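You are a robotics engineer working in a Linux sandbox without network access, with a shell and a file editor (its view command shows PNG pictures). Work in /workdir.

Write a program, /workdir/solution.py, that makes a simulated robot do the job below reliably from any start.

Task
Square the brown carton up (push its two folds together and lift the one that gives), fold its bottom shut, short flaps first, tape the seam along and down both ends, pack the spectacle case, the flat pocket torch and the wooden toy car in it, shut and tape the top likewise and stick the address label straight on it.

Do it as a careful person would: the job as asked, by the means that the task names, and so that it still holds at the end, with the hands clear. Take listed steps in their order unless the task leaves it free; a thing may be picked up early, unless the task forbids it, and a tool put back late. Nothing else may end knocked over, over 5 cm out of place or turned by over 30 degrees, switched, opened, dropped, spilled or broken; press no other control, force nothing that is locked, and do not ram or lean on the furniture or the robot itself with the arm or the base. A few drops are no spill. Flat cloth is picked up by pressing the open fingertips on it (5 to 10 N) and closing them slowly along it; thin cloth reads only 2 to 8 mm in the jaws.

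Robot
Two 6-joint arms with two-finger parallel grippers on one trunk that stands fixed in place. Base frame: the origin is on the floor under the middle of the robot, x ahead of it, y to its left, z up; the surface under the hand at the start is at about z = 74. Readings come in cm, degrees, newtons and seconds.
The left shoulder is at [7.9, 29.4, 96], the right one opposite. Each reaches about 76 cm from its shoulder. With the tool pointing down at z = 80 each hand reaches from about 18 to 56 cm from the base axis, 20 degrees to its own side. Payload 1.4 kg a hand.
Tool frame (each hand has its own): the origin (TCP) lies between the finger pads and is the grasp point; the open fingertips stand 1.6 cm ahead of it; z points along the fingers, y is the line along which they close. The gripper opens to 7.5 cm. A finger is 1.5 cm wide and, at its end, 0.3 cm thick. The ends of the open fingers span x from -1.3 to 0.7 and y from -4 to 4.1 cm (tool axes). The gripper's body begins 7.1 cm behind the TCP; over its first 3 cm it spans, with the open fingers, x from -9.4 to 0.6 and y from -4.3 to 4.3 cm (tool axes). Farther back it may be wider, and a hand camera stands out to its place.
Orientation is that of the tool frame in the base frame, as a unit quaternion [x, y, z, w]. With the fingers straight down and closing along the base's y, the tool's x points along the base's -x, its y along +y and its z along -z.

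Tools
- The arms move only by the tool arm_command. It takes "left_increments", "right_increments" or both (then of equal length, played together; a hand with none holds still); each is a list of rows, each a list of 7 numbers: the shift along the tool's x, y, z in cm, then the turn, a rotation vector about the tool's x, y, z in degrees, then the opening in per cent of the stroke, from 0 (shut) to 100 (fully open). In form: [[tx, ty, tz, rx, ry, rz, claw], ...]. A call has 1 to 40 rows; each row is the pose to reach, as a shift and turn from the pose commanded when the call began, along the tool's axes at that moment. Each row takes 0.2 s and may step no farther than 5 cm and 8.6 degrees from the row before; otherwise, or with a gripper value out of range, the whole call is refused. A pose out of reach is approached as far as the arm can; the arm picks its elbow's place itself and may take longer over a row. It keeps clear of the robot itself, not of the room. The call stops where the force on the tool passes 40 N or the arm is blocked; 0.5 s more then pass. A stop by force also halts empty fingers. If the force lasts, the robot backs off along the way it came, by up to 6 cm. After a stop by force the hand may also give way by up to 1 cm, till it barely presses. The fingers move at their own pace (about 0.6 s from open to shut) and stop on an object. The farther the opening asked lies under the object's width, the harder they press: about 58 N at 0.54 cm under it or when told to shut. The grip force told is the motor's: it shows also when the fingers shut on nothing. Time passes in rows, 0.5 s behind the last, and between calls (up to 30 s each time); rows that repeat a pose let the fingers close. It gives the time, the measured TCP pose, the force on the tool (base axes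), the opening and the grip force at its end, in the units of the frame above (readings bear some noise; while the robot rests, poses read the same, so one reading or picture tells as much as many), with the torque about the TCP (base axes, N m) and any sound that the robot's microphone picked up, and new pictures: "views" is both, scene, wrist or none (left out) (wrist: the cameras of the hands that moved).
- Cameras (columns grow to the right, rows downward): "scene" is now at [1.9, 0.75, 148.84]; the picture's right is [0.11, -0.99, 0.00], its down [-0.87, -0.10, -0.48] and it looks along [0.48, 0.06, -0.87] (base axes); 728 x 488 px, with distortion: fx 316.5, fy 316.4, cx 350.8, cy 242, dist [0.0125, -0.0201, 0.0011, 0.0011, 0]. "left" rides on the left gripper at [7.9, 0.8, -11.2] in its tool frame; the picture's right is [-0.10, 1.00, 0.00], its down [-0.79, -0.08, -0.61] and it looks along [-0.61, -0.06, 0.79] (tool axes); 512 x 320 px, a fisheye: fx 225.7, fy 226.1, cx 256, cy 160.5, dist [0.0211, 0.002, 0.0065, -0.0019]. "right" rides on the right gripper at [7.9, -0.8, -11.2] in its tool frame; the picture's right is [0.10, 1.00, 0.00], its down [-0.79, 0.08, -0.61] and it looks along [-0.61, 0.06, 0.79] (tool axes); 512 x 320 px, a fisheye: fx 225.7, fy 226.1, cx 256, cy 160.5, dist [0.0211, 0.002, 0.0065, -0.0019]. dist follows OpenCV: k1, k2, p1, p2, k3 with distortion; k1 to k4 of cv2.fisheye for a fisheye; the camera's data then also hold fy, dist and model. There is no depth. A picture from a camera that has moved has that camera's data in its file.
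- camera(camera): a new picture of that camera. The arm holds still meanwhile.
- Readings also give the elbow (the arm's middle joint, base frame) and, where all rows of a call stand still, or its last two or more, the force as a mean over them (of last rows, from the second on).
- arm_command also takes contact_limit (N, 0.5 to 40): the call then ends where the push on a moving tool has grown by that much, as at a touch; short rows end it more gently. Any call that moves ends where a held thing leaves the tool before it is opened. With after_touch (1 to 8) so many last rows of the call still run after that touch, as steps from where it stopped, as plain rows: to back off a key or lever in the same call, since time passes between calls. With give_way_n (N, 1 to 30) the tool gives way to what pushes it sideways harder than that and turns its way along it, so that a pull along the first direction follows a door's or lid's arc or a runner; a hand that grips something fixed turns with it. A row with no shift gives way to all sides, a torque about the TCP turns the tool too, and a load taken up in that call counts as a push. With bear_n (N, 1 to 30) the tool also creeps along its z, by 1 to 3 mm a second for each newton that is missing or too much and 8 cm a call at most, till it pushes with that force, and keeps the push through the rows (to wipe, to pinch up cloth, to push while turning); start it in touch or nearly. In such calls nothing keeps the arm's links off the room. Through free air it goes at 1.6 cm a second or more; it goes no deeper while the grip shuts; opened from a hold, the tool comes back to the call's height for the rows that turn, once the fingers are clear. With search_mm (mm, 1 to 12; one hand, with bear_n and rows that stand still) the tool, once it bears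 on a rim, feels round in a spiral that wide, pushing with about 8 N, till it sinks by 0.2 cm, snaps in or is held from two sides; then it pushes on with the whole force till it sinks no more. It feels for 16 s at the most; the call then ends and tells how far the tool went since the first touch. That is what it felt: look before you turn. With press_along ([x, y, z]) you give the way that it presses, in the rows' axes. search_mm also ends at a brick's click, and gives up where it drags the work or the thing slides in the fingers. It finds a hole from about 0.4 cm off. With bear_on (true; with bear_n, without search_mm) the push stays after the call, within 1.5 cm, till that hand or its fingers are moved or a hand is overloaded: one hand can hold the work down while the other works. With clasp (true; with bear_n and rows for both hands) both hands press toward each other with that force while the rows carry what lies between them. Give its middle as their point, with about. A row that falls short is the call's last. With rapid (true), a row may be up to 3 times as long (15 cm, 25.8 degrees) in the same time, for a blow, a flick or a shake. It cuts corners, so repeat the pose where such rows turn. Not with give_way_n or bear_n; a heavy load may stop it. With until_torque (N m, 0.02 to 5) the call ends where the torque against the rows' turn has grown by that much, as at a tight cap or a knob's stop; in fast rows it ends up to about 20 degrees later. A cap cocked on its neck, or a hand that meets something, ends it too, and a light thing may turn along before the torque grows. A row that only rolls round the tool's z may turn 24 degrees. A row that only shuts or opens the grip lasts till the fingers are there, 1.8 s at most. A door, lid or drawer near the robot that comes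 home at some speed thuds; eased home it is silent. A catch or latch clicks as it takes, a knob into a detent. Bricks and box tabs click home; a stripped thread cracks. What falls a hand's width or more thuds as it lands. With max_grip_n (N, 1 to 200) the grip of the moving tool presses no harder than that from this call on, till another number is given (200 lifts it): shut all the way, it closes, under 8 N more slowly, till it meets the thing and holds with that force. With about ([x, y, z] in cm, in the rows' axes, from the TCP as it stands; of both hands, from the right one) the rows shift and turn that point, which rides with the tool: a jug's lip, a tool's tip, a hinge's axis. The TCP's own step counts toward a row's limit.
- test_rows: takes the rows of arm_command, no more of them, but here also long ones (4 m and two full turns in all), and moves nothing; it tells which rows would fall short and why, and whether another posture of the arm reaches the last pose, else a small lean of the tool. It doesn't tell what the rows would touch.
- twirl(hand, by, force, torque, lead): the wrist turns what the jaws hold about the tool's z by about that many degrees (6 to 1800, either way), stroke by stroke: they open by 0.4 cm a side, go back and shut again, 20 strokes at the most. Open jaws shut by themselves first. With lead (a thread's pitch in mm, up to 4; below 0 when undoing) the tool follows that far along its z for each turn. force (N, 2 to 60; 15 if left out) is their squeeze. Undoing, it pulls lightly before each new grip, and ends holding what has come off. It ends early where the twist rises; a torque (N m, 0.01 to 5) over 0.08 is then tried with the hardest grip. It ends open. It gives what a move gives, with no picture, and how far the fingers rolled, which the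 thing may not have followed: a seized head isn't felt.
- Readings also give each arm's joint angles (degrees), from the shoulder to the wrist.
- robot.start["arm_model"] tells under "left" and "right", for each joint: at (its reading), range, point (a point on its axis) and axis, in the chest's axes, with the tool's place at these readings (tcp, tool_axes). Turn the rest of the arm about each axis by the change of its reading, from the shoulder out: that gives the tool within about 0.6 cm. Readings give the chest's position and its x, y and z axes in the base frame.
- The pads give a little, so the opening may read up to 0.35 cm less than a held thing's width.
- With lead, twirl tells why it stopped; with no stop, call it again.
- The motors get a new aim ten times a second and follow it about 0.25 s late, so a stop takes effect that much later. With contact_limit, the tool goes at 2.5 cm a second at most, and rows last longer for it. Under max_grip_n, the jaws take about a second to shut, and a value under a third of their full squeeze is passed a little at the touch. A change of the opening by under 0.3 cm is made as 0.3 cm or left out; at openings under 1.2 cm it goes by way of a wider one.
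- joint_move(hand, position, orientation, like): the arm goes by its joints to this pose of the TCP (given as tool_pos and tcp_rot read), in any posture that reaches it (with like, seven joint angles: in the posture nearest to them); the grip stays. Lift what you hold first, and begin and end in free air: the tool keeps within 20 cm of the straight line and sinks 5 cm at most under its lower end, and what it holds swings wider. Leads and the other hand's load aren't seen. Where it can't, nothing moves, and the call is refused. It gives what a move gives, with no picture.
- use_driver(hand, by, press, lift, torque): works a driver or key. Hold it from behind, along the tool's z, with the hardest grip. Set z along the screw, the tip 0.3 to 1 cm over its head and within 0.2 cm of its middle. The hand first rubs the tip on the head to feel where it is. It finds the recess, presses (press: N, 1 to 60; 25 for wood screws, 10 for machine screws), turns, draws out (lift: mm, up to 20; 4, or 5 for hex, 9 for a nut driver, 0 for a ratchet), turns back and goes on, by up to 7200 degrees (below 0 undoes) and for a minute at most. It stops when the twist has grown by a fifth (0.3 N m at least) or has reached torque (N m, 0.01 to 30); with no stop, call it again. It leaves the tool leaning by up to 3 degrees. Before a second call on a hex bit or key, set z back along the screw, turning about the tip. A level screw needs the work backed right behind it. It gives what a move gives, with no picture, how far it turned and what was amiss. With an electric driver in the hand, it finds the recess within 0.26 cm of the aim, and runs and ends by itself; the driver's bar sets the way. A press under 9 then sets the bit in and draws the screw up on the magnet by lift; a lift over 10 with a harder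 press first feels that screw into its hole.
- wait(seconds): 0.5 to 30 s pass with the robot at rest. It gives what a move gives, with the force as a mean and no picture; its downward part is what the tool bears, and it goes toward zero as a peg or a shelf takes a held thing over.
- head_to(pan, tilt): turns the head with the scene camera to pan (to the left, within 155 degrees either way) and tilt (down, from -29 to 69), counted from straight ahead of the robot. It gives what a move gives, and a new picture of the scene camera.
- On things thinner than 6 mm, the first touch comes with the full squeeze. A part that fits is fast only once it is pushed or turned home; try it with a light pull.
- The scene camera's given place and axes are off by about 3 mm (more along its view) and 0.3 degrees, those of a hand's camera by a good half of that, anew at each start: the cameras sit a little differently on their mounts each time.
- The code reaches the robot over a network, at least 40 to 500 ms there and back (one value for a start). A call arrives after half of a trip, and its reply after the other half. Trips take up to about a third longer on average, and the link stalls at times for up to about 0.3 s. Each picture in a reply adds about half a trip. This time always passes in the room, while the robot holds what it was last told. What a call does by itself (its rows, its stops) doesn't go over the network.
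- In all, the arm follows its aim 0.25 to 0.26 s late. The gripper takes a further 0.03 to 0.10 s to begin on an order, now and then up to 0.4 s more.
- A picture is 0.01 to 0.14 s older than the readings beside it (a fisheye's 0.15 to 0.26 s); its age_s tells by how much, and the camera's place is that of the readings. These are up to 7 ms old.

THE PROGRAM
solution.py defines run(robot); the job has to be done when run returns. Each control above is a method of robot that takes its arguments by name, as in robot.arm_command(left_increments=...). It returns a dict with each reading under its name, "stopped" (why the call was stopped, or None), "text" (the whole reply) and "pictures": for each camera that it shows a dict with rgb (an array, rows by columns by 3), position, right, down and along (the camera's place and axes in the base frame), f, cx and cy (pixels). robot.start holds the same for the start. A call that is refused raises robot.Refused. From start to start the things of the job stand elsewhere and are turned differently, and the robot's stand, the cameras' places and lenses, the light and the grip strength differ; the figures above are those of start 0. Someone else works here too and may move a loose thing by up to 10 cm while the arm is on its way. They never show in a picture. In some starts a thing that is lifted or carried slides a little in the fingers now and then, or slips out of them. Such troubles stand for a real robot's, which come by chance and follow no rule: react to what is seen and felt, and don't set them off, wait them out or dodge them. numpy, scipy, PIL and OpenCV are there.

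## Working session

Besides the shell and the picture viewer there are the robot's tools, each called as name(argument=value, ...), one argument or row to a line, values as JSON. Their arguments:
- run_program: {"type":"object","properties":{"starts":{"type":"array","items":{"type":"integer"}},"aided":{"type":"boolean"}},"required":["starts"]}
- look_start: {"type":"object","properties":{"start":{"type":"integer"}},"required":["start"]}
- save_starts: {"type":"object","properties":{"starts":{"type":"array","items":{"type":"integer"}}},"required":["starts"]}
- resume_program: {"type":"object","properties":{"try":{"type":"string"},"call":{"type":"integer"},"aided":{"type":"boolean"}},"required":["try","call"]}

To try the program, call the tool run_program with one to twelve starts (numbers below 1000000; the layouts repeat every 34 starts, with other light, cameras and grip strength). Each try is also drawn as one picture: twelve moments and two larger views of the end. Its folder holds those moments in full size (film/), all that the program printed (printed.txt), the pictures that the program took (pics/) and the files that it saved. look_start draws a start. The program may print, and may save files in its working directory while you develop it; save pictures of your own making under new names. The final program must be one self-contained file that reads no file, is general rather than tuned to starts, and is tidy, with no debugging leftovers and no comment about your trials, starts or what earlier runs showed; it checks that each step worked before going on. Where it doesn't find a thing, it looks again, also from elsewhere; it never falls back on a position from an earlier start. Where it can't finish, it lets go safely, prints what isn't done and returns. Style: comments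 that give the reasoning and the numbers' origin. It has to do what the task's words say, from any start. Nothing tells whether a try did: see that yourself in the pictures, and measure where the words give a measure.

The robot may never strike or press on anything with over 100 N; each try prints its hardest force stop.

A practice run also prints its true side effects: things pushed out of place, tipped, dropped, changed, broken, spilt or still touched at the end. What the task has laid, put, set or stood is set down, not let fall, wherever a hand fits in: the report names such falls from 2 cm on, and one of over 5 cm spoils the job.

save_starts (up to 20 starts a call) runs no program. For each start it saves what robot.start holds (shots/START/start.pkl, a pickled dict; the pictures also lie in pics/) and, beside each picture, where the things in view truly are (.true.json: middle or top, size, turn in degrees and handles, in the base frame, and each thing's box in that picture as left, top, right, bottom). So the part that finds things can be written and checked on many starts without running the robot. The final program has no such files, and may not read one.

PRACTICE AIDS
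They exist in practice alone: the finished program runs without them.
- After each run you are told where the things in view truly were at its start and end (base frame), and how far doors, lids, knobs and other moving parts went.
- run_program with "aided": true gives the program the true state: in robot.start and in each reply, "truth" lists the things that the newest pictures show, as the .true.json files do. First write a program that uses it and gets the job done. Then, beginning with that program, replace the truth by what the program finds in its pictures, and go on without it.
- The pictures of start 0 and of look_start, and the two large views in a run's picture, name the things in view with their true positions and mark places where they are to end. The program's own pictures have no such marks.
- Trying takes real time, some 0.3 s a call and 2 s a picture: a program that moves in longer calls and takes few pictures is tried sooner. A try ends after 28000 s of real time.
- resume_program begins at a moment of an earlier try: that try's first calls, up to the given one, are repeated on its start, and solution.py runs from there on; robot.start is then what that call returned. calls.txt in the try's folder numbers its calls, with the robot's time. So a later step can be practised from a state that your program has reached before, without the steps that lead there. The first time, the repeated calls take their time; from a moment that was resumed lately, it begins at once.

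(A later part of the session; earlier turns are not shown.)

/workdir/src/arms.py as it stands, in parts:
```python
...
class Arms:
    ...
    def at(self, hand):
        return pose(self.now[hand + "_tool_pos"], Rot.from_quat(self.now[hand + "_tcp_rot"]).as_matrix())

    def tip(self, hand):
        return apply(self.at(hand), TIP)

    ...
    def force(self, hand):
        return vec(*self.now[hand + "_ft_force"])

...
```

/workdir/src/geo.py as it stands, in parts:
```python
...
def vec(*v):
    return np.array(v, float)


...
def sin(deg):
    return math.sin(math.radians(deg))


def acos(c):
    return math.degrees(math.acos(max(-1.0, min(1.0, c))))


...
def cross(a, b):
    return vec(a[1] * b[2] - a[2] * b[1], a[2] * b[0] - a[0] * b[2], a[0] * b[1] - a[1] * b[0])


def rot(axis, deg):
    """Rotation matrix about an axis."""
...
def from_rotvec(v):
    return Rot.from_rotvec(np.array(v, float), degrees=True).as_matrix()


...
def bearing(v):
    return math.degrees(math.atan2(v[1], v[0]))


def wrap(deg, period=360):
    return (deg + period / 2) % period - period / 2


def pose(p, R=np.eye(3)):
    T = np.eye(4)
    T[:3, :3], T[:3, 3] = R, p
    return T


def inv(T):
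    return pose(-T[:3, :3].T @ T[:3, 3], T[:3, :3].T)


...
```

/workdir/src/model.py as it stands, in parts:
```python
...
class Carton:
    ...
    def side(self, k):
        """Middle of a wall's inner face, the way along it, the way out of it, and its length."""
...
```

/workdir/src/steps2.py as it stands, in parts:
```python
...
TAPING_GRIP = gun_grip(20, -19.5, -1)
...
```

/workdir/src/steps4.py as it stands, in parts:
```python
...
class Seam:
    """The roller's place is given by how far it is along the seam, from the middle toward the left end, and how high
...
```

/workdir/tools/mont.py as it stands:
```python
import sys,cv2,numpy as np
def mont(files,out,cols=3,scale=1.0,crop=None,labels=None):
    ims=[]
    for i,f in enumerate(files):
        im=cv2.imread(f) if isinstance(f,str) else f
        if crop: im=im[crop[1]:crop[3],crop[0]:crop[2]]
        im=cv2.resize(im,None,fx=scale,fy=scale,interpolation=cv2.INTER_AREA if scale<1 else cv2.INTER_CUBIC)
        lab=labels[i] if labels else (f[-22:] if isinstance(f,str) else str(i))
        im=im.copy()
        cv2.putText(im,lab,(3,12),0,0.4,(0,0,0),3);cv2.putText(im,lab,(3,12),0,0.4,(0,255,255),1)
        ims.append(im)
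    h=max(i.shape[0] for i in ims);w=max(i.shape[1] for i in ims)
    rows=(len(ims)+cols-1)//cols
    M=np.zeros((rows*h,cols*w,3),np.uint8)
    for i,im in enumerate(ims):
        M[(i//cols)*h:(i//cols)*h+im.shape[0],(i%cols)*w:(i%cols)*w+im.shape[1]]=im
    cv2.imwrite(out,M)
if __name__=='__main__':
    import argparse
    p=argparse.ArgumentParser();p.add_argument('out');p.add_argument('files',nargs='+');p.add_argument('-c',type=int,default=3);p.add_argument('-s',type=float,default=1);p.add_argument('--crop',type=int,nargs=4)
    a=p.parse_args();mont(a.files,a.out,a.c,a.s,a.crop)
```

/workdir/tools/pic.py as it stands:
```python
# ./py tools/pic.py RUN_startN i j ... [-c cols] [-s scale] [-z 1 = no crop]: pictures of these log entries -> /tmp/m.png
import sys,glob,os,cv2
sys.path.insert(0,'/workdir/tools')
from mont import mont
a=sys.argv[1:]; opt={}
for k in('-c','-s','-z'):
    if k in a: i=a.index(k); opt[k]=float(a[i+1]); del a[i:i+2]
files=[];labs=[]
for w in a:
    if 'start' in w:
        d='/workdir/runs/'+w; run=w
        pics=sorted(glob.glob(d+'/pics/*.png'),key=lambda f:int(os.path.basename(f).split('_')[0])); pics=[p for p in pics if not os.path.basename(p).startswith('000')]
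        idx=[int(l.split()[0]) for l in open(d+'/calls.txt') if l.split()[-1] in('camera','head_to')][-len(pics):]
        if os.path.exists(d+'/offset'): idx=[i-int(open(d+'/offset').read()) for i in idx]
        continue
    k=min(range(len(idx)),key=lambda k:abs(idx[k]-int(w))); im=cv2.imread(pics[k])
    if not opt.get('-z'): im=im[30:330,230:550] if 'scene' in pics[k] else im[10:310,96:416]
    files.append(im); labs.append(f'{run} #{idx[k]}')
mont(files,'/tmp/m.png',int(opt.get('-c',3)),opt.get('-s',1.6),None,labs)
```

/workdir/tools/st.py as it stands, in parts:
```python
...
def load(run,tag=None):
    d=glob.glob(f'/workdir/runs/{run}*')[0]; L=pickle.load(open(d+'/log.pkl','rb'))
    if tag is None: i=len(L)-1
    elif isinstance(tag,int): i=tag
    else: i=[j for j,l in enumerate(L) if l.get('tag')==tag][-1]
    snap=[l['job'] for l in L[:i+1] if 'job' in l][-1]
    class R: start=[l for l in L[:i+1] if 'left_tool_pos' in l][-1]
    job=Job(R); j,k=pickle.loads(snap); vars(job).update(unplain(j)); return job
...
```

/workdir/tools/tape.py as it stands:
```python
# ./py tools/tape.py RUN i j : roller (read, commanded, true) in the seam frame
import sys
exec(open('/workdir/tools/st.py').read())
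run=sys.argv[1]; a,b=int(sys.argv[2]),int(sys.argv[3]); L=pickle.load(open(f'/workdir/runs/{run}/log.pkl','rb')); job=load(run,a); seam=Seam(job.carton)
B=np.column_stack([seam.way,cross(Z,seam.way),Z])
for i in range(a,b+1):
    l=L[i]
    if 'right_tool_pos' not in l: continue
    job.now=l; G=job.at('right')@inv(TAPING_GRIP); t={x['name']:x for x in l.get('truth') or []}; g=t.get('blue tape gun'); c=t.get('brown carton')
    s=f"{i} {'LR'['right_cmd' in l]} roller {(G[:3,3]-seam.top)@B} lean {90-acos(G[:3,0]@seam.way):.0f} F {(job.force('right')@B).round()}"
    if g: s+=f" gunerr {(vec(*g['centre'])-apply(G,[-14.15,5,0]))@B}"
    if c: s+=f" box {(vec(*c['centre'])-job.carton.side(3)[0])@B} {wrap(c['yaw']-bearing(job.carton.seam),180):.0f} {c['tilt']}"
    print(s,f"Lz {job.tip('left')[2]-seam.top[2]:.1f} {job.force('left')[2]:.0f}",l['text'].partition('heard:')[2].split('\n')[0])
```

```bash
cd /workdir && ./py tools/pic.py 074_start20 240 253 310 -c 3 -s 1.6; grep -v "^   seen" runs/074_start20/printed.txt | tail -12 | cut -c1-150;  ./py tools/tape.py 074_start20 270 292 2>&1| cut -c1-150 | grep -v " L roller"; grep -v "^   seen" runs/064_start3/printed.txt | head -40 | cut -c1-150; sed -n 150,200p src/see.py; sed -n 1,30p src/steps2.py
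```

```text
== press_long_flaps #253 t593 cpu22
#277 t647 r [ 32.7  -1.8 108.2] e [ 0.3 -1.3 -0. ] 3 F [ 1. -2. -0.] w 2.19  right hand out of reach, approached as far as the arm can: row 10 (row 10
#278 t648 r [ 32.7  -1.8 108.2] e [ 0.8 -2.   1.1] 2 F [ 0. -1. -1.] w 2.19  right hand out of reach, approached as far as the arm can: row 1 (row 1: 
   heard 289 snap
== draw_tape #290 t669 cpu23
== press_long_flaps #313 t718 cpu24
#336 t770 r [ 32.2  -1.5 108.3] e [ 0.1 -0.8 -0. ] 3 F [ 0. -3. -1.] w 2.19  right hand out of reach, approached as far as the arm can: row 11 (row 11
#337 t771 r [ 32.2  -1.5 108.3] e [ 0.6 -1.5  1.1] 2 F [ 0. -2. -1.] w 2.19  right hand out of reach, approached as far as the arm can: row 1 (row 1: 
   heard 348 snap
== draw_tape #349 t792 cpu25
FAILED Failed('the tape does not cover the seam') ['tape_seam:2075']
                                                                                                                                                      
270 R roller [ 1.  -0.3  2.7] lean -11 F [-1. -1.  2.] gunerr [-0.4  0.2 -1.5] box [-0.1  0.5  0. ] 1 90 Lz 0.7 16  rip, rip
274 R roller [4.7 0.2 2.5] lean -24 F [-1. -0. -3.] gunerr [-0.7  0.1 -1.4] box [-0.2  1.3  0. ] 1 90 Lz 0.0 22  rip
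275 R roller [6.9 0.6 2. ] lean -37 F [-0.  1. -1.] gunerr [-1.  -0.1 -1.1] box [-0.2  1.3  0. ] 1 90 Lz 0.0 22  rip
276 R roller [8.4 0.4 1.3] lean -51 F [-1.  1. -1.] gunerr [-1.  -0.4 -0.9] box [-0.2  1.3  0. ] 1 90 Lz 0.0 24  rip
277 R roller [11.4  0.4  1.2] lean -52 F [-2.  0. -0.] gunerr [-1.1 -0.6 -0.8] box [-0.2  1.3  0. ] 1 90 Lz 0.0 23  rip
278 R roller [11.4  0.4  1.2] lean -52 F [-1.  1. -1.] gunerr [-1.1 -0.6 -0.8] box [-0.2  1.3  0. ] 1 90 Lz 0.0 22 
279 R roller [9.8 0.5 1. ] lean -55 F [0. 0. 0.] gunerr [-0.8 -0.6 -0.7] box [-0.2  1.3  0. ] 1 90 Lz 0.0 23  rip
280 R roller [7.9 1.1 1.1] lean -56 F [ 1. -1. -1.] gunerr [-0.8 -0.6 -0.8] box [-0.2  1.3  0. ] 1 90 Lz 0.0 23 
281 R roller [5.9 1.2 0.2] lean -63 F [1. 0. 7.] gunerr [-0.9 -0.6 -0.3] box [-0.2  1.3  0. ] 1 90 Lz 0.0 21  rip
282 R roller [5.  0.7 0.4] lean -55 F [0. 1. 7.] gunerr [-1.  -0.4 -0.4] box [-0.2  1.3  0. ] 1 90 Lz 0.0 23  rip
283 R roller [ 4.4 -0.2  0.6] lean -50 F [ 1. -0.  9.] gunerr [-1.  -0.4 -0.5] box [-0.2  1.3  0. ] 1 90 Lz 0.0 22 
284 R roller [ 3.9 -1.4  0.9] lean -44 F [ 1.  1. 10.] gunerr [-1.  -0.2 -0.6] box [-0.2  1.3  0. ] 1 90 Lz 0.0 22  rip
285 R roller [ 3.6 -2.8  1.3] lean -38 F [0. 2. 9.] gunerr [-1.   0.1 -0.7] box [-0.2  1.3  0. ] 1 90 Lz 0.0 23 
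286 R roller [ 3.4 -4.3  1.8] lean -32 F [-0.  2. 10.] gunerr [-1.   0.3 -0.9] box [-0.2  1.3  0. ] 1 90 Lz 0.0 22 
287 R roller [ 3.4 -6.1  2.4] lean -26 F [-1.  2.  9.] gunerr [-1.1  0.3 -1. ] box [-0.2  1.3  0. ] 1 90 Lz 0.0 23 
288 R roller [ 3.3 -7.2  2.8] lean -20 F [ 1.  2. 10.] gunerr [-1.   0.3 -1.2] box [-0.2  1.3  0. ] 1 90 Lz 0.0 22 
289 R roller [16.6 -0.9  6.2] lean -1 F [ 1.  2. -6.] gunerr [-0.4  0.3 -1.7] box [-0.2  1.7  0. ] 1 90 Lz 0.1 22  snap
291 R roller [-38.1   5.8 -15.2] lean -11 F [ 0.  0. -2.] gunerr [ 1.1 -1.4 -0. ] box [-0.1  0.7  0. ] 1 90 Lz 5.2 0 
292 R roller [-38.5   4.4 -14.6] lean -11 F [ 3.  5. 14.] gunerr [ 0.9 -1.4  0.4] box [-0.1  0.7  0. ] 1 90 Lz 5.2 -0 
      fit 0.75 0.01 0.000
  plan 1.3 hold the carton for the tape (2, 20, -95, -45) l mate@1=1.5
   go [-12.5  -5.5   8.    3. ] [-13.8  -5.5]   rip
   go [-13.8  -5.5   8.    4. ] [-13.8  -5.4]  
   go [-13.8  -2.    8.    4. ] [-13.7  -1.9]  
   go [-13.8  -1.6   8.    3.5] [-13.8  -1.5]  
   go [-13.8  -1.2   8.    3.5] [-13.7  -1. ]   rip
   go [-13.8  -0.8   8.    3.5] [-12.9  -0.2]  
   go [-13.8  -0.4   8.    3.5] [-10.2   0.3]  
   go [-4.  -0.4 -3.   0.   4. ] [-4.8  0.2]   rip, rip, rip
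   go [  1.    0.2 -10.    0.    5. ] [0.4 0.3]   rip, rip
   go [  2.8   0.3 -24.    0.    5. ] [2.6 0.6]   rip
   go [  4.8   0.6 -38.    0.    5. ] [4.5 1. ]   rip
   go [  6.3   1.  -52.    0.    5. ] [6.1 1.5]   rip
   go [ 10.8   1.5 -52.    0.    5.5] [12.5 -0.4]   rip
   go [ 12.3  -0.7 -52. ] [12.5 -0.6]  
   go [  9.8  -0.7 -52.   -3. ] [ 9.7 -0.5]   rip
   go [  9.7  -0.4 -52.   -4.5] [ 9.6 -0.3]  
   go [  9.7  -4.7 -52.   -4. ] [ 9.7 -4.3]   rip
   heard 31 snap
   go [  9.7  -4.7 -44.   -3.5] [ 9.6 -4.5]   snap
   go [ 15.7   6.  -22. ] [15.6  6.5]  
   TRUTH  [38.6, -25.6, 87.1] -53.0 90 walls 90 90 - bot 90 - 90 90 top -1 1 2 -1
== draw_tape #34 t347 cpu1
      fit 0.97 0.01 0.000
   TRUTH  [38.6, -25.6, 87.1] -53.0 90 walls - - - bot - - - - top - - - -
== tape_seam #45 t372 cpu2
  plan 2.0 clasp the carton ((60, 60, 180), (30, 30, 90)) l work0/ball3@2=3.3 r work0/ball31@1=2.7
      fit 0.93 0.01 0.000
   TRUTH  [45.5, -20.1, 90.5] -51.0 180 walls 90 90 - bot 90 - 90 90 top -1 1 1 0
== lay_over #52 t395 cpu3
      fit 0.92 0.01 0.013
  plan 1.4 stand the carton up (25, 3, -60, -1) l own@0=2.1
      fit 0.98 0.01 0.011
   TRUTH  [52.9, -16.6, 79.2] -54.0 89 walls 90 90 90 bot 90 - 90 90 top -1 1 -5 0
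== stand_up #60 t413 cpu4
      fit 0.96 0.01 0.000
      fit 0.98 0.01 0.000
   TRUTH  [52.6, -16.4, 79.2] -56.0 90 walls - - - bot - - - - top - - - 0
== turn_over #68 t425 cpu4

def find_good(name, sight, allowed):
    # Closing the mask fills the highlights in, which are as pale as the table.
    own = ~grown(~grown(sight.mask(GOODS[name][0]) & allowed, 3), 3)
    seeds = sight.blobs(own, TABLE + 2, 12)
    return sight.search(own * 1.0 - (sight.mask("table") & ~own), partial(good_solids, name), seeds, range(0, 180, 15), 0.45)


# The tape gun's frame has its origin in the roller, x from the handle toward the roller, y to the side
# of the roll, and z along the roller. Sizes from the pictures.
ROLLER, ROLL, ROLL_RADIUS, HANDLE_Y, GUN_HALF = 1.2, vec(-10.45, 5.75, 0), 5.3, 3.2, 2.9
GUN_WEIGHT, GUN_MIDDLE = 4.5, vec(-13, 4.5, 0)


def gun_solids(G):
    handle = [(x - 23.05, y + HANDLE_Y) for x, y in oblong(13.1, 2.2)]
    return [prism(G, circle(*ROLL[:2], ROLL_RADIUS), -2.45, 2.45), prism(G, handle, -1.6, 1.6)]


def gun_blocks(G):
    return [Block(G @ pose([-8, 5, 0]), (18, 12.5, 5.8)), Block(G @ pose([-23, HANDLE_Y, 0]), (13, 2.4, 3.4))]


def find_gun(sight, allowed):
    own = sight.mask("tape", "blue") & allowed
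    from_roll = pose(GUN_HALF * Z - ROLL)
    seeds = sight.blobs(sight.mask("tape") & allowed, TABLE + 4, 15)
    T = sight.search(own * 1.0 - sight.mask("table"), lambda T: gun_solids(T @ from_roll), seeds, range(0, 360, 10), 0.6, True)
    return None if T is None else T @ from_roll


def flat_solids(T):
    return [prism(T, oblong(LENGTH + WIDTH, HEIGHT + 2 * FLAP - 0.3), 0.1, 1.1)]


def find_flat_carton(sight, allowed):
    """The middle of the flat carton, with x along its walls toward the robot's right."""
    own = sight.mask("card") & allowed
    seeds = sight.blobs(own, TABLE + 1, 300)
    return sight.search(own * 1.0 - sight.mask("table"), flat_solids, seeds, range(-170, -9, 10), 0.5)


# The label, with x toward its yellow head, lies on top of its feeder and juts out at the other end.
LABEL, FEEDER = (11.4, 7.6), (11.8, 12.0, 7.5)


def label_solids(T):
    return [prism(T, oblong(*LABEL), 0, 0)]


def feeder_blocks(label):


# ---------------------------------------------------------------- loose things
HOVER = 4.5  # the finger ends then pass 2 cm over the tallest of the goods


def good_grip(end, lean, along=0.0, side=0.0):
    """The hand across a thing's width, leaning toward one end, with the finger ends 1.1 cm over the table."""
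    R = rot(X, side) @ frame(vec(end * sin(lean), 0, -cos(lean)), x=-end * X)
    return pose([-end * along, 0, 1.1 + 1.6 * cos(lean) + 0.6 * sin(abs(lean)) + 2 * sin(abs(side))], R)


def gun_grip(lean, along, flip, side=0.0):
    """The hand on the gun's handle, leaning toward the roller. With flip -1 the camera is on the roller's side."""
    return pose([along, HANDLE_Y, -0.3 + sin(abs(side))], rot(X, side) @ frame(vec(sin(lean), 0, -cos(lean)), y=flip * Y))


# Only with this grip, near the roll and with the camera forward, does the wrist reach all along the seam.
TAPING_GRIP = gun_grip(20, -19.5, -1)


def come_down(T):
    return [shifted(T, HOVER * Z), T]


def take(job, name, plan, widths, force):
    """Picks a thing up and gives the hand and its grip, which plan(place) chooses.

    The hand's own camera has the last word, as the thing may have been moved and the hand is not quite where it reads.
    """
```

View /tmp/m.png

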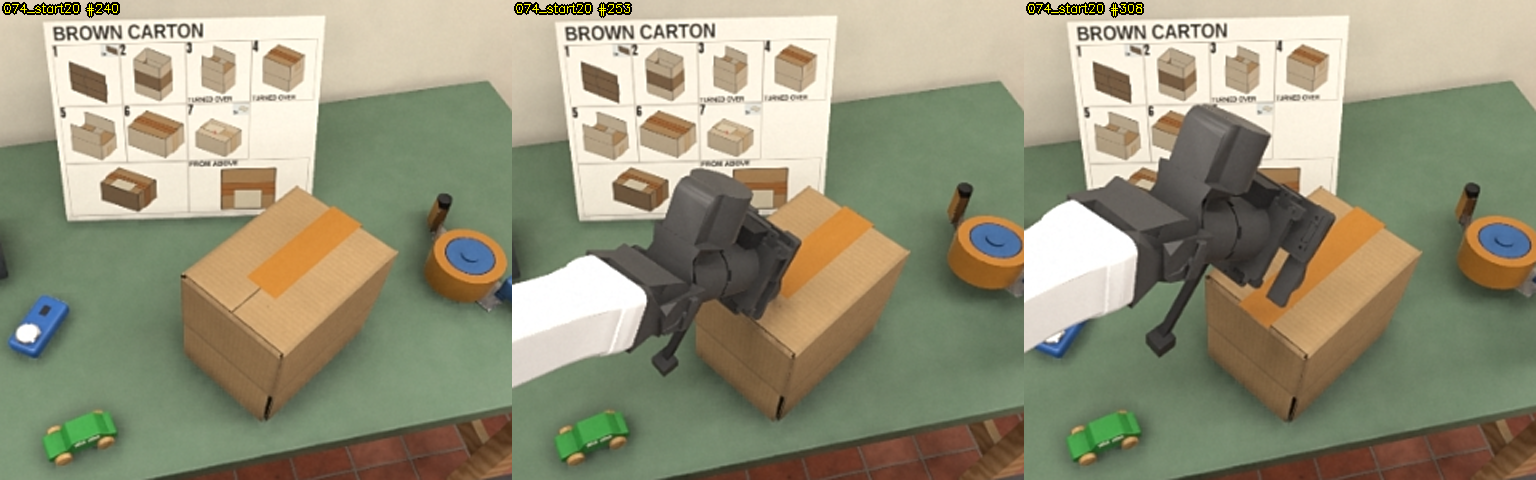

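```bash
cd /workdir && ./py tools/tape.py 064_start3 10 33 2>&1| cut -c1-150; ./py - <<'E'
import pickle
L=pickle.load(open('/workdir/runs/074_start3/log.pkl','rb'))
for x in L[217]['truth']:
    if x['name'] in('blue tape gun','brown carton'): print(x)
E
./py tools/tape.py 074_start3 262 284 2>&1| cut -c1-150; grep -n "true_roller" -A12 src/dbg.py | head -30
```

```text
10 R roller [-17.8  -0.1  -5.3] lean 8 F [-1.  0. -4.] gunerr [0.4 0.7 0.5] box [-0.6  0.4  0. ] -0 90 Lz -0.5 14 
11 R roller [-13.8  -0.2  -5.5] lean 6 F [-6. -1. -4.] gunerr [0.2 0.8 0.6] box [-0.5  0.3  0. ] -0 90 Lz -0.5 15  rip
12 R roller [-13.8  -0.1  -5.4] lean 8 F [-2.  1. -5.] gunerr [0.2 0.8 0.6] box [-0.5  0.3  0. ] -0 90 Lz -0.5 14 
13 R roller [-13.7   0.   -1.9] lean 8 F [ 0.  2. -7.] gunerr [0.2 0.8 0.6] box [-0.5  0.3  0.2] -0 90 Lz -0.4 16 
14 R roller [-13.8   0.   -1.5] lean 8 F [ 0.  2. -7.] gunerr [0.2 0.7 0.6] box [-0.5  0.3  0. ] -0 90 Lz -0.5 14 
15 R roller [-13.7   0.   -1. ] lean 8 F [-1.  0. -5.] gunerr [0.2 0.8 0.6] box [-0.5  0.3  0. ] -0 90 Lz -0.5 14  rip
16 R roller [-12.9  -0.1  -0.2] lean 9 F [ 0.  0. -3.] gunerr [0.2 0.8 0.6] box [-0.5  0.3  0. ] -0 90 Lz -0.5 15 
17 R roller [-10.2   0.5   0.3] lean 14 F [ 3.  1. -5.] gunerr [0.3 0.7 0.6] box [-0.5  0.3  0. ] -0 90 Lz -0.5 14 
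18 R roller [-4.8 -0.8  0.2] lean -4 F [-2. -1.  5.] gunerr [0.6 0.6 0.8] box [-0.5  0.3  0. ] -0 90 Lz -0.5 14  rip, rip, rip
19 R roller [ 0.4 -0.2  0.3] lean -11 F [-3. -1.  1.] gunerr [0.7 0.5 0.7] box [-0.5  0.3  0. ] -0 90 Lz -0.5 15  rip, rip
20 L roller [ 0.5 -0.2  0.3] lean -11 F [-1.  1.  1.] gunerr [0.7 0.5 0.7] box [-0.5  0.3  0. ] -0 90 Lz 4.4 -0 
21 L roller [ 0.5 -0.2  0.3] lean -11 F [-1. -0.  0.] gunerr [0.8 0.5 0.7] box [-0.5  0.3  0. ] -0 90 Lz 4.1 0 
22 L roller [ 0.6 -0.2  0.3] lean -10 F [-1. -0.  1.] gunerr [0.8 0.6 0.8] box [-0.6  0.9  0. ] -0 90 Lz -0.1 22 
23 R roller [ 2.6 -0.2  0.6] lean -24 F [-1. -1.  2.] gunerr [0.9 0.5 0.6] box [-0.6  0.9  0. ] -0 90 Lz -0.1 21  rip
24 R roller [ 4.5 -0.4  1. ] lean -38 F [ 0. -1.  3.] gunerr [1.1 0.6 0.5] box [-0.6  0.9  0. ] -0 90 Lz -0.1 21  rip
25 R roller [ 6.1 -0.1  1.5] lean -52 F [-2.  0.  2.] gunerr [1.  0.7 0. ] box [-0.6  0.9  0. ] -0 90 Lz -0.1 20  rip
26 R roller [12.5 -0.3 -0.4] lean -48 F [-1.  1. -5.] gunerr [ 1.2  0.7 -0.1] box [-0.6  0.9  0. ] -0 90 Lz -0.1 21  rip
27 R roller [12.5 -0.2 -0.6] lean -51 F [ 0.  0. -3.] gunerr [ 1.1  0.7 -0.2] box [-0.6  0.9  0. ] -0 90 Lz -0.1 20 
28 R roller [ 9.7 -0.1 -0.5] lean -52 F [ 5. -1. -4.] gunerr [ 1.3  0.7 -0.2] box [-0.6  0.9  0. ] -0 90 Lz -0.1 22  rip
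29 R roller [ 9.6 -0.1 -0.3] lean -52 F [ 3. -0. -4.] gunerr [ 1.4  0.7 -0.2] box [-0.6  0.9  0. ] -0 90 Lz -0.1 21 
30 R roller [ 9.7 -0.1 -4.3] lean -52 F [ 4.  2. -3.] gunerr [ 1.3  0.6 -0.2] box [-0.6  0.9  0. ] -0 90 Lz -0.1 21  rip
31 R roller [ 9.6 -0.3 -4.5] lean -44 F [ 6.  0. -5.] gunerr [ 1.4  0.6 -0.1] box [-0.6  0.9  0. ] -0 90 Lz -0.1 20  snap
32 R roller [15.6 -0.1  6.5] lean -22 F [-1.  2. -6.] gunerr [1.6 0.4 0.3] box [-0.5  0.9  0. ] -0 90 Lz -0.1 21 
33 L roller [15.6 -0.2  6.4] lean -22 F [ 0.  0. -4.] gunerr [1.6 0.5 0.3] box [-0.6  0.5  0. ] -0 90 Lz 4.5 0 
{'name': 'brown carton', 'centre': [40.3, -28.2, 87.1], 'size': [22.0, 10.1, 0.4], 'yaw': -53.0, 'tilt': 90, 'foot_top_z': [82.1, 92.2]}
{'name': 'blue tape gun', 'centre': [41.2, -14.4, 108.0], 'size': [30.7, 12.5, 5.8], 'yaw': -49.0, 'tilt': 94, 'foot_top_z': [91.7, 124.4], 'handles': [[36.8, -9.2, 114.7]]}
262 R roller [-9.9  0.5  1. ] lean 15 F [ 2.  2. -6.] gunerr [0.4 0.1 0.2] box [-0.4  0.4  0. ] 0 90 Lz -0.4 14 
263 R roller [-10.4   0.1   0.5] lean 11 F [-2. -0.  3.] gunerr [0.5 0.1 0.4] box [-0.4  0.4  0. ] 0 90 Lz -0.4 15  rip
264 R roller [-4.6 -0.3  0.6] lean -4 F [-3. -1.  2.] gunerr [ 0.5 -0.   0.4] box [-0.4  0.4  0. ] 0 90 Lz -0.4 14 
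265 R roller [ 0.5 -0.1  0.7] lean -10 F [-2. -0.  3.] gunerr [ 0.6 -0.1  0.4] box [-0.4  0.4  0. ] 0 90 Lz -0.4 15  snap
266 L roller [ 0.6 -0.1  0.7] lean -10 F [-2.  1.  2.] gunerr [ 0.6 -0.1  0.4] box [-0.4  0.4  0. ] 0 90 Lz 4.4 -1 
267 L roller [ 0.6 -0.1  0.7] lean -10 F [-1. -1.  2.] gunerr [ 0.6 -0.1  0.4] box [-0.4  0.4  0. ] 0 90 Lz 4.4 1 
268 L roller [ 0.7 -0.1  0.6] lean -10 F [-1.  1.  1.] gunerr [ 0.7 -0.1  0.4] box [-0.4  1.2  0. ] 0 90 Lz -0.2 24 
269 R roller [ 2.8 -0.2  0.8] lean -24 F [-1. -1.  2.] gunerr [ 0.7 -0.1  0.3] box [-0.5  1.3  0. ] 0 90 Lz -0.2 23 
270 R roller [ 4.7 -0.2  1.1] lean -38 F [1. 0. 4.] gunerr [ 0.7 -0.   0.2] box [-0.5  1.3  0. ] 0 90 Lz -0.2 22 
271 R roller [ 6.2 -0.   1.6] lean -52 F [-0.  1.  2.] gunerr [ 0.6  0.1 -0. ] box [-0.4  1.4  0. ] 0 90 Lz -0.2 23 
272 R roller [12.6  0.2 -0.5] lean -48 F [-1.  2. -4.] gunerr [ 0.8 -0.1 -0.3] box [-0.4  1.4  0. ] 0 90 Lz -0.2 23 
273 R roller [12.8 -0.2 -0.6] lean -51 F [-2.  0. -5.] gunerr [ 0.7  0.  -0.3] box [-0.4  1.4  0. ] 0 90 Lz -0.2 22 
274 R roller [10.2 -0.3 -0.6] lean -51 F [ 6. -2. -5.] gunerr [ 1.1 -0.  -0.3] box [-0.4  1.4  0. ] 0 90 Lz -0.2 23 
275 R roller [10.2 -0.1 -0.3] lean -52 F [ 4.  0. -5.] gunerr [ 1.1 -0.1 -0.4] box [-0.4  1.4  0. ] 0 90 Lz -0.2 22 
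276 R roller [10.3 -0.2 -4.5] lean -52 F [ 3. -0. -2.] gunerr [ 1.   0.  -0.2] box [-0.4  1.4  0. ] 0 90 Lz -0.2 22 
277 R roller [10.2 -0.3 -4.5] lean -44 F [ 3. -2. -4.] gunerr [ 1.1 -0.  -0.2] box [-0.5  1.3  0. ] 0 90 Lz -0.2 22 
278 R roller [10.3 -0.2 -4.5] lean -38 F [ 3. -2. -7.] gunerr [ 1.3 -0.1 -0.2] box [-0.5  1.3  0. ] 0 90 Lz -0.2 23 
279 R roller [10.5 -0.3 -4.6] lean -31 F [ 2.  2. -6.] gunerr [ 1.2 -0.2 -0.1] box [-0.6  1.3  0. ] 1 90 Lz -0.2 22 
280 R roller [10.7 -0.5 -4.5] lean -25 F [ 7.  0. -4.] gunerr [ 1.4 -0.2 -0. ] box [-0.6  1.3  0. ] 1 90 Lz -0.2 23 
281 R roller [10.8 -0.7 -4.2] lean -19 F [ 4.  1. -6.] gunerr [ 1.4 -0.2  0.2] box [-0.6  1.3  0. ] 1 90 Lz -0.2 22 
282 R roller [11.  -0.8 -4. ] lean -13 F [ 6.  1. -4.] gunerr [ 1.4 -0.2  0.3] box [-0.6  1.3  0. ] 1 90 Lz -0.2 22 
283 R roller [11.2 -1.  -3.7] lean -7 F [ 5.  2. -3.] gunerr [ 1.4 -0.2  0.3] box [-0.6  1.3  0. ] 1 90 Lz -0.2 22 
284 R roller [15.8 -0.2  6.4] lean -5 F [ 0.  2. -7.] gunerr [ 1.3 -0.3  0.3] box [-0.6  1.3  0. ] 1 90 Lz -0.2 22 
102:def true_roller(job,seam):
103-    if DRY or TRACE<2: return ''
104-    job.look(); g=TRUTH.get('blue tape gun'); G=job.at('right')@inv(TAPING_GRIP); d=vec(*g['centre'])-apply(G,[-14.15,5,0]); return vec(d@seam.way,d@cross(seam.way,Z),d[2])
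105-def true_label(job):
106-    l,c=TRUTH.get('address label'),TRUTH.get('brown carton')
107-    return l and c and 'true yaw %.0f'%wrap(l['yaw']-c['yaw'],90)+' tilt %d z'%l['tilt']+str(l.get('foot_top_z'))
108-def dry_patch():
109-    def roller(s,job):
110-        p=(job.aim['right']@inv(TAPING_GRIP))[:3,3]-s.top; a,z=p@s.way,p[2]
111-        return (a,1.2) if z>1.3 or abs(a)<8 and z>0 else (END*np.sign(a),z)
112-    Squeeze.slack=lambda s:-1.2; Seam.roller=roller; _d=draw_tape; Sight0=type('S',(),dict(mask=lambda s,*a:np.zeros((2,2),bool),draw=lambda s,*a:np.ones((2,2)))); _l=Job.look; Job.look=lambda s,*a,**k:(_l(s,*a,**k),Sight0())[1]
113-    globals().update(looks_shut=lambda job:True,see_label=lambda job,place:place); globals().update(shows_inside=lambda job,name:True,tape_shows=lambda job:True,draw_tape=lambda job:_d(job) or True)
114-def finish():
```

```bash
cd /workdir && cat > tools/tape.py <<'E'
# ./py tools/tape.py RUN i j : roller (read, true) in the seam frame; true is relative to the true carton
import sys
exec(open('/workdir/tools/st.py').read())
from scipy.optimize import least_squares
run=sys.argv[1]; a,b=int(sys.argv[2]),int(sys.argv[3]); L=pickle.load(open(f'/workdir/runs/{run}/log.pkl','rb')); job=load(run,a); seam=Seam(job.carton)
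B=np.column_stack([seam.way,cross(Z,seam.way),Z]); MID=vec(-14.15,5,0); HANDLE=vec(-8.85,-1.8,0)
for l in L:
    g={x['name']:x for x in l.get('truth') or []}.get('blue tape gun')
    if g and abs(g.get('tilt',0))<2 and g['centre'][2]<78 and 'handles' in g: HANDLE=rot(Z,-g['yaw'])@(vec(*g['handles'][0])-vec(*g['centre'])); break
def true_gun(g,G):
    def f(r):
        R=Rot.from_rotvec(r).as_matrix()@G[:3,:3]
        return [*((R@HANDLE-(vec(*g['handles'][0])-vec(*g['centre'])))/0.05),(acos(R[2,2])-g.get('tilt',0))/0.4,wrap(bearing(R[:,0])-g['yaw'])/0.4*min(1,3*np.hypot(*R[:2,0])),*(r/0.2)]
    R=Rot.from_rotvec(least_squares(f,np.zeros(3)).x).as_matrix()@G[:3,:3]
    return pose(vec(*g['centre'])-R@MID,R)
for i in range(a,b+1):
    l=L[i]
    if 'right_tool_pos' not in l: continue
    job.now=l; G=job.at('right')@inv(TAPING_GRIP); t={x['name']:x for x in l.get('truth') or []}; g=t.get('blue tape gun'); c=t.get('brown carton')
    s=f"{i} {'LR'['right_cmd' in l]} roller {(G[:3,3]-seam.top)@B} lean {90-acos(G[:3,0]@seam.way):.0f} F {(job.force('right')@B).round()}"
    if g and c and 'handles' in g:
        T=true_gun(g,G); box=(vec(*c['centre'])-job.carton.side(3)[0])@B; dy=wrap(c['yaw']-bearing(job.carton.seam),180); p=(T[:3,3]-seam.top)@B-box*[1,1,0]; p[1]-=p[0]*sin(dy)
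        s+=f" TRUE {p} lean {90-acos(T[:3,0]@seam.way):.0f} yaw {90-acos(T[:3,2]@seam.way):.0f} tip {90-acos(T[2,2]):.0f} box {box[:2]} {dy:.0f}"
    print(s,f"L {job.tip('left')[2]-seam.top[2]:.1f} {job.force('left')[2]:.0f}",l['text'].partition('heard:')[2].split('\n')[0])
E
(./py tools/tape.py 064_start3 11 31; ./py tools/tape.py 074_start3 202 224;  ./py tools/tape.py 074_start20 197 218; ./py tools/tape.py 074_start20 270 277) 2>&1 | grep -v " L roller" | awk 'NR%1==0' | sed 's/roller //; s/  */ /g' | cut -c1-150
```

```text
11 R [-13.8 -0.2 -5.5] lean 6 F [-6. -1. -4.] TRUE [-12.8 -0.5 -4.7] lean 7 yaw 3 tip -2 box [-0.5 0.3] -0 L -0.5 15 rip
12 R [-13.8 -0.1 -5.4] lean 8 F [-2. 1. -5.] TRUE [-12.8 -0.2 -4.6] lean 9 yaw 2 tip -2 box [-0.5 0.3] -0 L -0.5 14 
13 R [-13.7 0. -1.9] lean 8 F [ 0. 2. -7.] TRUE [-12.7 -0.2 -1.1] lean 9 yaw 3 tip -2 box [-0.5 0.3] -0 L -0.4 16 
14 R [-13.8 0. -1.5] lean 8 F [ 0. 2. -7.] TRUE [-12.8 -0.3 -0.7] lean 9 yaw 3 tip -2 box [-0.5 0.3] -0 L -0.5 14 
15 R [-13.7 0. -1. ] lean 8 F [-1. 0. -5.] TRUE [-12.8 0.1 -0.4] lean 9 yaw -0 tip -2 box [-0.5 0.3] -0 L -0.5 14 rip
16 R [-12.9 -0.1 -0.2] lean 9 F [ 0. 0. -3.] TRUE [-12. -0.4 0.5] lean 10 yaw 3 tip -2 box [-0.5 0.3] -0 L -0.5 15 
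17 R [-10.2 0.5 0.3] lean 14 F [ 3. 1. -5.] TRUE [-9.1 0.2 1.2] lean 16 yaw 2 tip -1 box [-0.5 0.3] -0 L -0.5 14 
18 R [-4.8 -0.8 0.2] lean -4 F [-2. -1. 5.] TRUE [-3.2 -1.4 1.3] lean -3 yaw 4 tip -4 box [-0.5 0.3] -0 L -0.5 14 rip, rip, rip
19 R [ 0.4 -0.2 0.3] lean -11 F [-3. -1. 1.] TRUE [ 2.2 -0.8 1.1] lean -9 yaw 1 tip -3 box [-0.5 0.3] -0 L -0.5 15 rip, rip
23 R [ 2.6 -0.2 0.6] lean -24 F [-1. -1. 2.] TRUE [ 4.8 -1.5 1.2] lean -22 yaw 2 tip -4 box [-0.6 0.9] -0 L -0.1 21 rip
24 R [ 4.5 -0.4 1. ] lean -38 F [ 0. -1. 3.] TRUE [ 6.8 -1.5 1.3] lean -36 yaw 2 tip -5 box [-0.6 0.9] -0 L -0.1 21 rip
25 R [ 6.1 -0.1 1.5] lean -52 F [-2. 0. 2.] TRUE [ 8.3 -0.9 1.2] lean -49 yaw 1 tip -4 box [-0.6 0.9] -0 L -0.1 20 rip
26 R [12.5 -0.3 -0.4] lean -48 F [-1. 1. -5.] TRUE [15.1 -1.1 -0.9] lean -44 yaw -0 tip -3 box [-0.6 0.9] -0 L -0.1 21 rip
27 R [12.5 -0.2 -0.6] lean -51 F [ 0. 0. -3.] TRUE [14.9 -1.1 -1.2] lean -48 yaw 1 tip -4 box [-0.6 0.9] -0 L -0.1 20 
28 R [ 9.7 -0.1 -0.5] lean -52 F [ 5. -1. -4.] TRUE [12.5 -1.1 -1.2] lean -48 yaw 1 tip -4 box [-0.6 0.9] -0 L -0.1 22 rip
29 R [ 9.6 -0.1 -0.3] lean -52 F [ 3. -0. -4.] TRUE [12.4 -1.1 -0.9] lean -49 yaw 1 tip -4 box [-0.6 0.9] -0 L -0.1 21 
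30 R [ 9.7 -0.1 -4.3] lean -52 F [ 4. 2. -3.] TRUE [12.5 -1.2 -5. ] lean -48 yaw 0 tip -4 box [-0.6 0.9] -0 L -0.1 21 rip
31 R [ 9.6 -0.3 -4.5] lean -44 F [ 6. 0. -5.] TRUE [12.5 -1.4 -4.9] lean -40 yaw 0 tip -4 box [-0.6 0.9] -0 L -0.1 20 snap
202 R [-13.8 -0.4 -5.4] lean 6 F [-5. 0. -4.] TRUE [-12.8 -0.8 -5.1] lean 7 yaw 2 tip -2 box [-0.6 0.3] -0 L -0.4 15 rip
203 R [-13.9 -0.1 -5.3] lean 8 F [-0. 1. -5.] TRUE [-12.6 -0.6 -4.9] lean 9 yaw 2 tip -2 box [-0.6 0.3] -0 L -0.4 14 
204 R [-13.8 -0. -2. ] lean 8 F [ 1. 1. -7.] TRUE [-12.6 -0.4 -1.5] lean 10 yaw 1 tip -2 box [-0.6 0.3] -0 L -0.4 15 
205 R [-13.8 0. -1.5] lean 8 F [-1. 1. -7.] TRUE [-12.7 -0.6 -1.2] lean 10 yaw 4 tip -1 box [-0.6 0.3] -0 L -0.4 15 
206 R [-13.8 0.1 -1.1] lean 8 F [-2. 1. -5.] TRUE [-12.6 -0.6 -0.7] lean 10 yaw 3 tip -1 box [-0.6 0.3] -0 L -0.4 14 
207 R [-13.7 0. -0.5] lean 9 F [-5. -0. -1.] TRUE [-12.5 -0.4 -0.1] lean 10 yaw 2 tip -2 box [-0.6 0.3] -0 L -0.5 14 
208 R [-13.5 -0.1 -0.1] lean 9 F [-2. 1. -3.] TRUE [-12.2 -0.6 0.3] lean 11 yaw 3 tip -2 box [-0.6 0.3] -0 L -0.5 15 snap, rip
209 R [-10.6 0.4 0.8] lean 14 F [ 2. 2. -5.] TRUE [-9.3 -0.1 1.2] lean 15 yaw 1 tip -1 box [-0.6 0.3] -0 L -0.5 15 
210 R [-10.4 0.1 0.5] lean 11 F [-2. -0. 5.] TRUE [-8.7 -0.5 1.1] lean 13 yaw 2 tip -2 box [-0.6 0.3] -0 L -0.5 14 rip
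211 R [-4.6 -0.3 0.6] lean -4 F [-4. -1. 2.] TRUE [-3. -1. 1.2] lean -2 yaw 2 tip -3 box [-0.6 0.3] -0 L -0.5 15 rip, rip
212 R [ 0.5 -0.1 0.7] lean -10 F [-3. -1. 1.] TRUE [ 2.3 -0.9 1.2] lean -8 yaw 2 tip -3 box [-0.6 0.3] -0 L -0.5 16 rip, rip
216 R [ 2.4 -0.2 0.9] lean -24 F [-0. -1. 3.] TRUE [ 4.1 -2.1 1.2] lean -22 yaw 3 tip -4 box [-0.5 1.2] -0 L -0.0 21 
217 R [ 4.5 -0.2 1.2] lean -38 F [-1. -1. 4.] TRUE [ 6.4 -1.9 1.1] lean -35 yaw 1 tip -4 box [-0.5 1.2] -0 L -0.0 21 
218 R [ 5.9 -0.2 1.6] lean -52 F [-1. -1. 3.] TRUE [ 7.6 -1.7 1.2] lean -49 yaw 1 tip -4 box [-0.5 1.2] -0 L -0.0 21 snap, rip
219 R [12.2 0.1 -0.5] lean -48 F [-1. 1. -5.] TRUE [14.3 -1.3 -1.1] lean -45 yaw -0 tip -2 box [-0.6 1.2] -0 L -0.0 21 rip
220 R [12.4 -0.2 -0.6] lean -51 F [ 0. -0. -3.] TRUE [14.6 -1.8 -1.4] lean -47 yaw 1 tip -4 box [-0.6 1.2] -0 L -0.0 22 
221 R [10. -0.4 -0.5] lean -51 F [ 5. -1. -4.] TRUE [12.5 -2.1 -1.2] lean -48 yaw -0 tip -4 box [-0.6 1.2] -0 L -0.0 21 
222 R [10. -0.3 -0. ] lean -52 F [ 2. 1. -4.] TRUE [12.4 -1.9 -0.7] lean -48 yaw 1 tip -4 box [-0.6 1.2] -0 L -0.0 21 
223 R [10.1 -0.2 -4.2] lean -52 F [ 4. -0. -2.] TRUE [12.6 -1.9 -5. ] lean -48 yaw 0 tip -4 box [-0.6 1.2] -0 L -0.0 21 
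224 R [10. -0.3 -4.3] lean -44 F [ 4. 0. -6.] TRUE [12.5 -2.1 -4.9] lean -40 yaw -0 tip -4 box [-0.6 1.2] -0 L -0.0 21 snap
197 R [-12.6 -0.1 -5.4] lean 8 F [-5. -1. -3.] TRUE [-12.6 -1.1 -6.7] lean 8 yaw -1 tip -2 box [-0.2 0.6] 0 L 0.7 16 
198 R [-12.5 -0.1 -5.4] lean 8 F [-6. 0. -4.] TRUE [-12.6 -1.1 -6.7] lean 8 yaw -1 tip -2 box [-0.2 0.6] 0 L 0.7 17 
199 R [-12.5 -0.2 -1.9] lean 8 F [-2. 0. -6.] TRUE [-12.4 -1.4 -3.1] lean 8 yaw 1 tip -2 box [-0.2 0.6] 0 L 0.7 18 
200 R [-12.5 -0.2 -1.4] lean 8 F [-5. -1. -3.] TRUE [-12.4 -1.4 -2.6] lean 8 yaw 1 tip -2 box [-0.2 0.6] 0 L 0.7 17 
201 R [-12.5 -0.2 -1. ] lean 8 F [-2. 0. -6.] TRUE [-12.5 -1.2 -2.3] lean 8 yaw -1 tip -3 box [-0.2 0.6] 0 L 0.7 17 
202 R [-12.5 -0.2 -0.6] lean 8 F [-2. 1. -6.] TRUE [-12.5 -1.2 -1.9] lean 8 yaw -1 tip -3 box [-0.2 0.6] 0 L 0.7 17 
203 R [-12.5 -0.2 -0.2] lean 8 F [-1. 2. -6.] TRUE [-12.6 -1.2 -1.4] lean 8 yaw -1 tip -3 box [-0.2 0.6] 0 L 0.7 16 
204 R [-12.5 -0.2 0.3] lean 8 F [-1. 1. -6.] TRUE [-12.5 -1.2 -1. ] lean 8 yaw -1 tip -3 box [-0.2 0.6] 0 L 0.7 17 rip
205 R [-12.5 -0.3 0.6] lean 8 F [-0. 1. -5.] TRUE [-12.5 -1.2 -0.6] lean 8 yaw -1 tip -3 box [-0.2 0.6] 0 L 0.7 17 
206 R [-12.3 -0.2 1.3] lean 8 F [ 1. 1. -5.] TRUE [-12.3 -1.1 0. ] lean 8 yaw -2 tip -3 box [-0.2 0.6] 0 L 0.7 17 
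207 R [-11.6 -0.3 1.9] lean 9 F [-0. 1. -4.] TRUE [-11.6 -1.2 0.7] lean 9 yaw -2 tip -3 box [-0.2 0.6] 0 L 0.7 17 rip
208 R [-9.2 0.5 2.3] lean 14 F [ 2. 1. -4.] TRUE [-9. -0.5 1.2] lean 14 yaw -1 tip -2 box [-0.2 0.6] 0 L 0.7 17 
209 R [-9.1 0.2 2.1] lean 11 F [-2. -0. 5.] TRUE [-8.5 -0.7 1.2] lean 12 yaw -1 tip -2 box [-0.2 0.5] 0 L 0.7 16 rip
210 R [-4.9 -0.5 2.5] lean -4 F [-2. -1. 4.] TRUE [-4.9 -1.2 1.2] lean -4 yaw 0 tip -2 box [-0.2 0.5] 0 L 0.7 18 rip, rip
211 R [ 0.4 -0.2 2.7] lean -11 F [-1. -3. 2.] TRUE [-0.1 -0.5 1.1] lean -12 yaw -2 tip -0 box [-0.2 0.5] 0 L 0.7 16 rip, rip
215 R [3.9 0.1 2.6] lean -24 F [-0. -1. 2.] TRUE [ 2.8 -0.9 1.2] lean -26 yaw -3 tip 2 box [-0.2 1.2] 0 L 0.0 22 rip
216 R [6.4 0.5 2.1] lean -37 F [1. 0. 0.] TRUE [ 4.6 -0.8 1.2] lean -41 yaw -3 tip 3 box [-0.2 1.3] 0 L 0.0 22 rip
217 R [8. 0.3 1.4] lean -50 F [-1. -0. -1.] TRUE [ 6.1 -1.6 1.1] lean -55 yaw -3 tip 3 box [-0.2 1.3] 0 L 0.0 23 
218 R [10.8 0.2 1.2] lean -51 F [-1. 1. -0.] TRUE [ 8.7 -1.9 1.2] lean -57 yaw -4 tip 3 box [-0.2 1.3] 0 L 0.0 22 
270 R [ 1. -0.3 2.7] lean -11 F [-1. -1. 2.] TRUE [ 0.6 -0.2 1.1] lean -11 yaw -1 tip 1 box [-0.1 0.5] 1 L 0.7 16 rip, rip
274 R [4.7 0.2 2.5] lean -24 F [-1. -0. -3.] TRUE [ 3.6 -0.7 1.1] lean -26 yaw -2 tip 2 box [-0.2 1.3] 1 L 0.0 22 rip
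275 R [6.9 0.6 2. ] lean -37 F [-0. 1. -1.] TRUE [ 5.2 -0.5 1.2] lean -41 yaw -2 tip 4 box [-0.2 1.3] 1 L 0.0 22 rip
276 R [8.4 0.4 1.3] lean -51 F [-1. 1. -1.] TRUE [ 6.6 -1.2 1.1] lean -55 yaw -3 tip 4 box [-0.2 1.3] 1 L 0.0 24 rip
277 R [11.4 0.4 1.2] lean -52 F [-2. 0. -0.] TRUE [ 9.3 -1.6 1.2] lean -57 yaw -3 tip 3 box [-0.2 1.3] 1 L 0.0 23 rip
```

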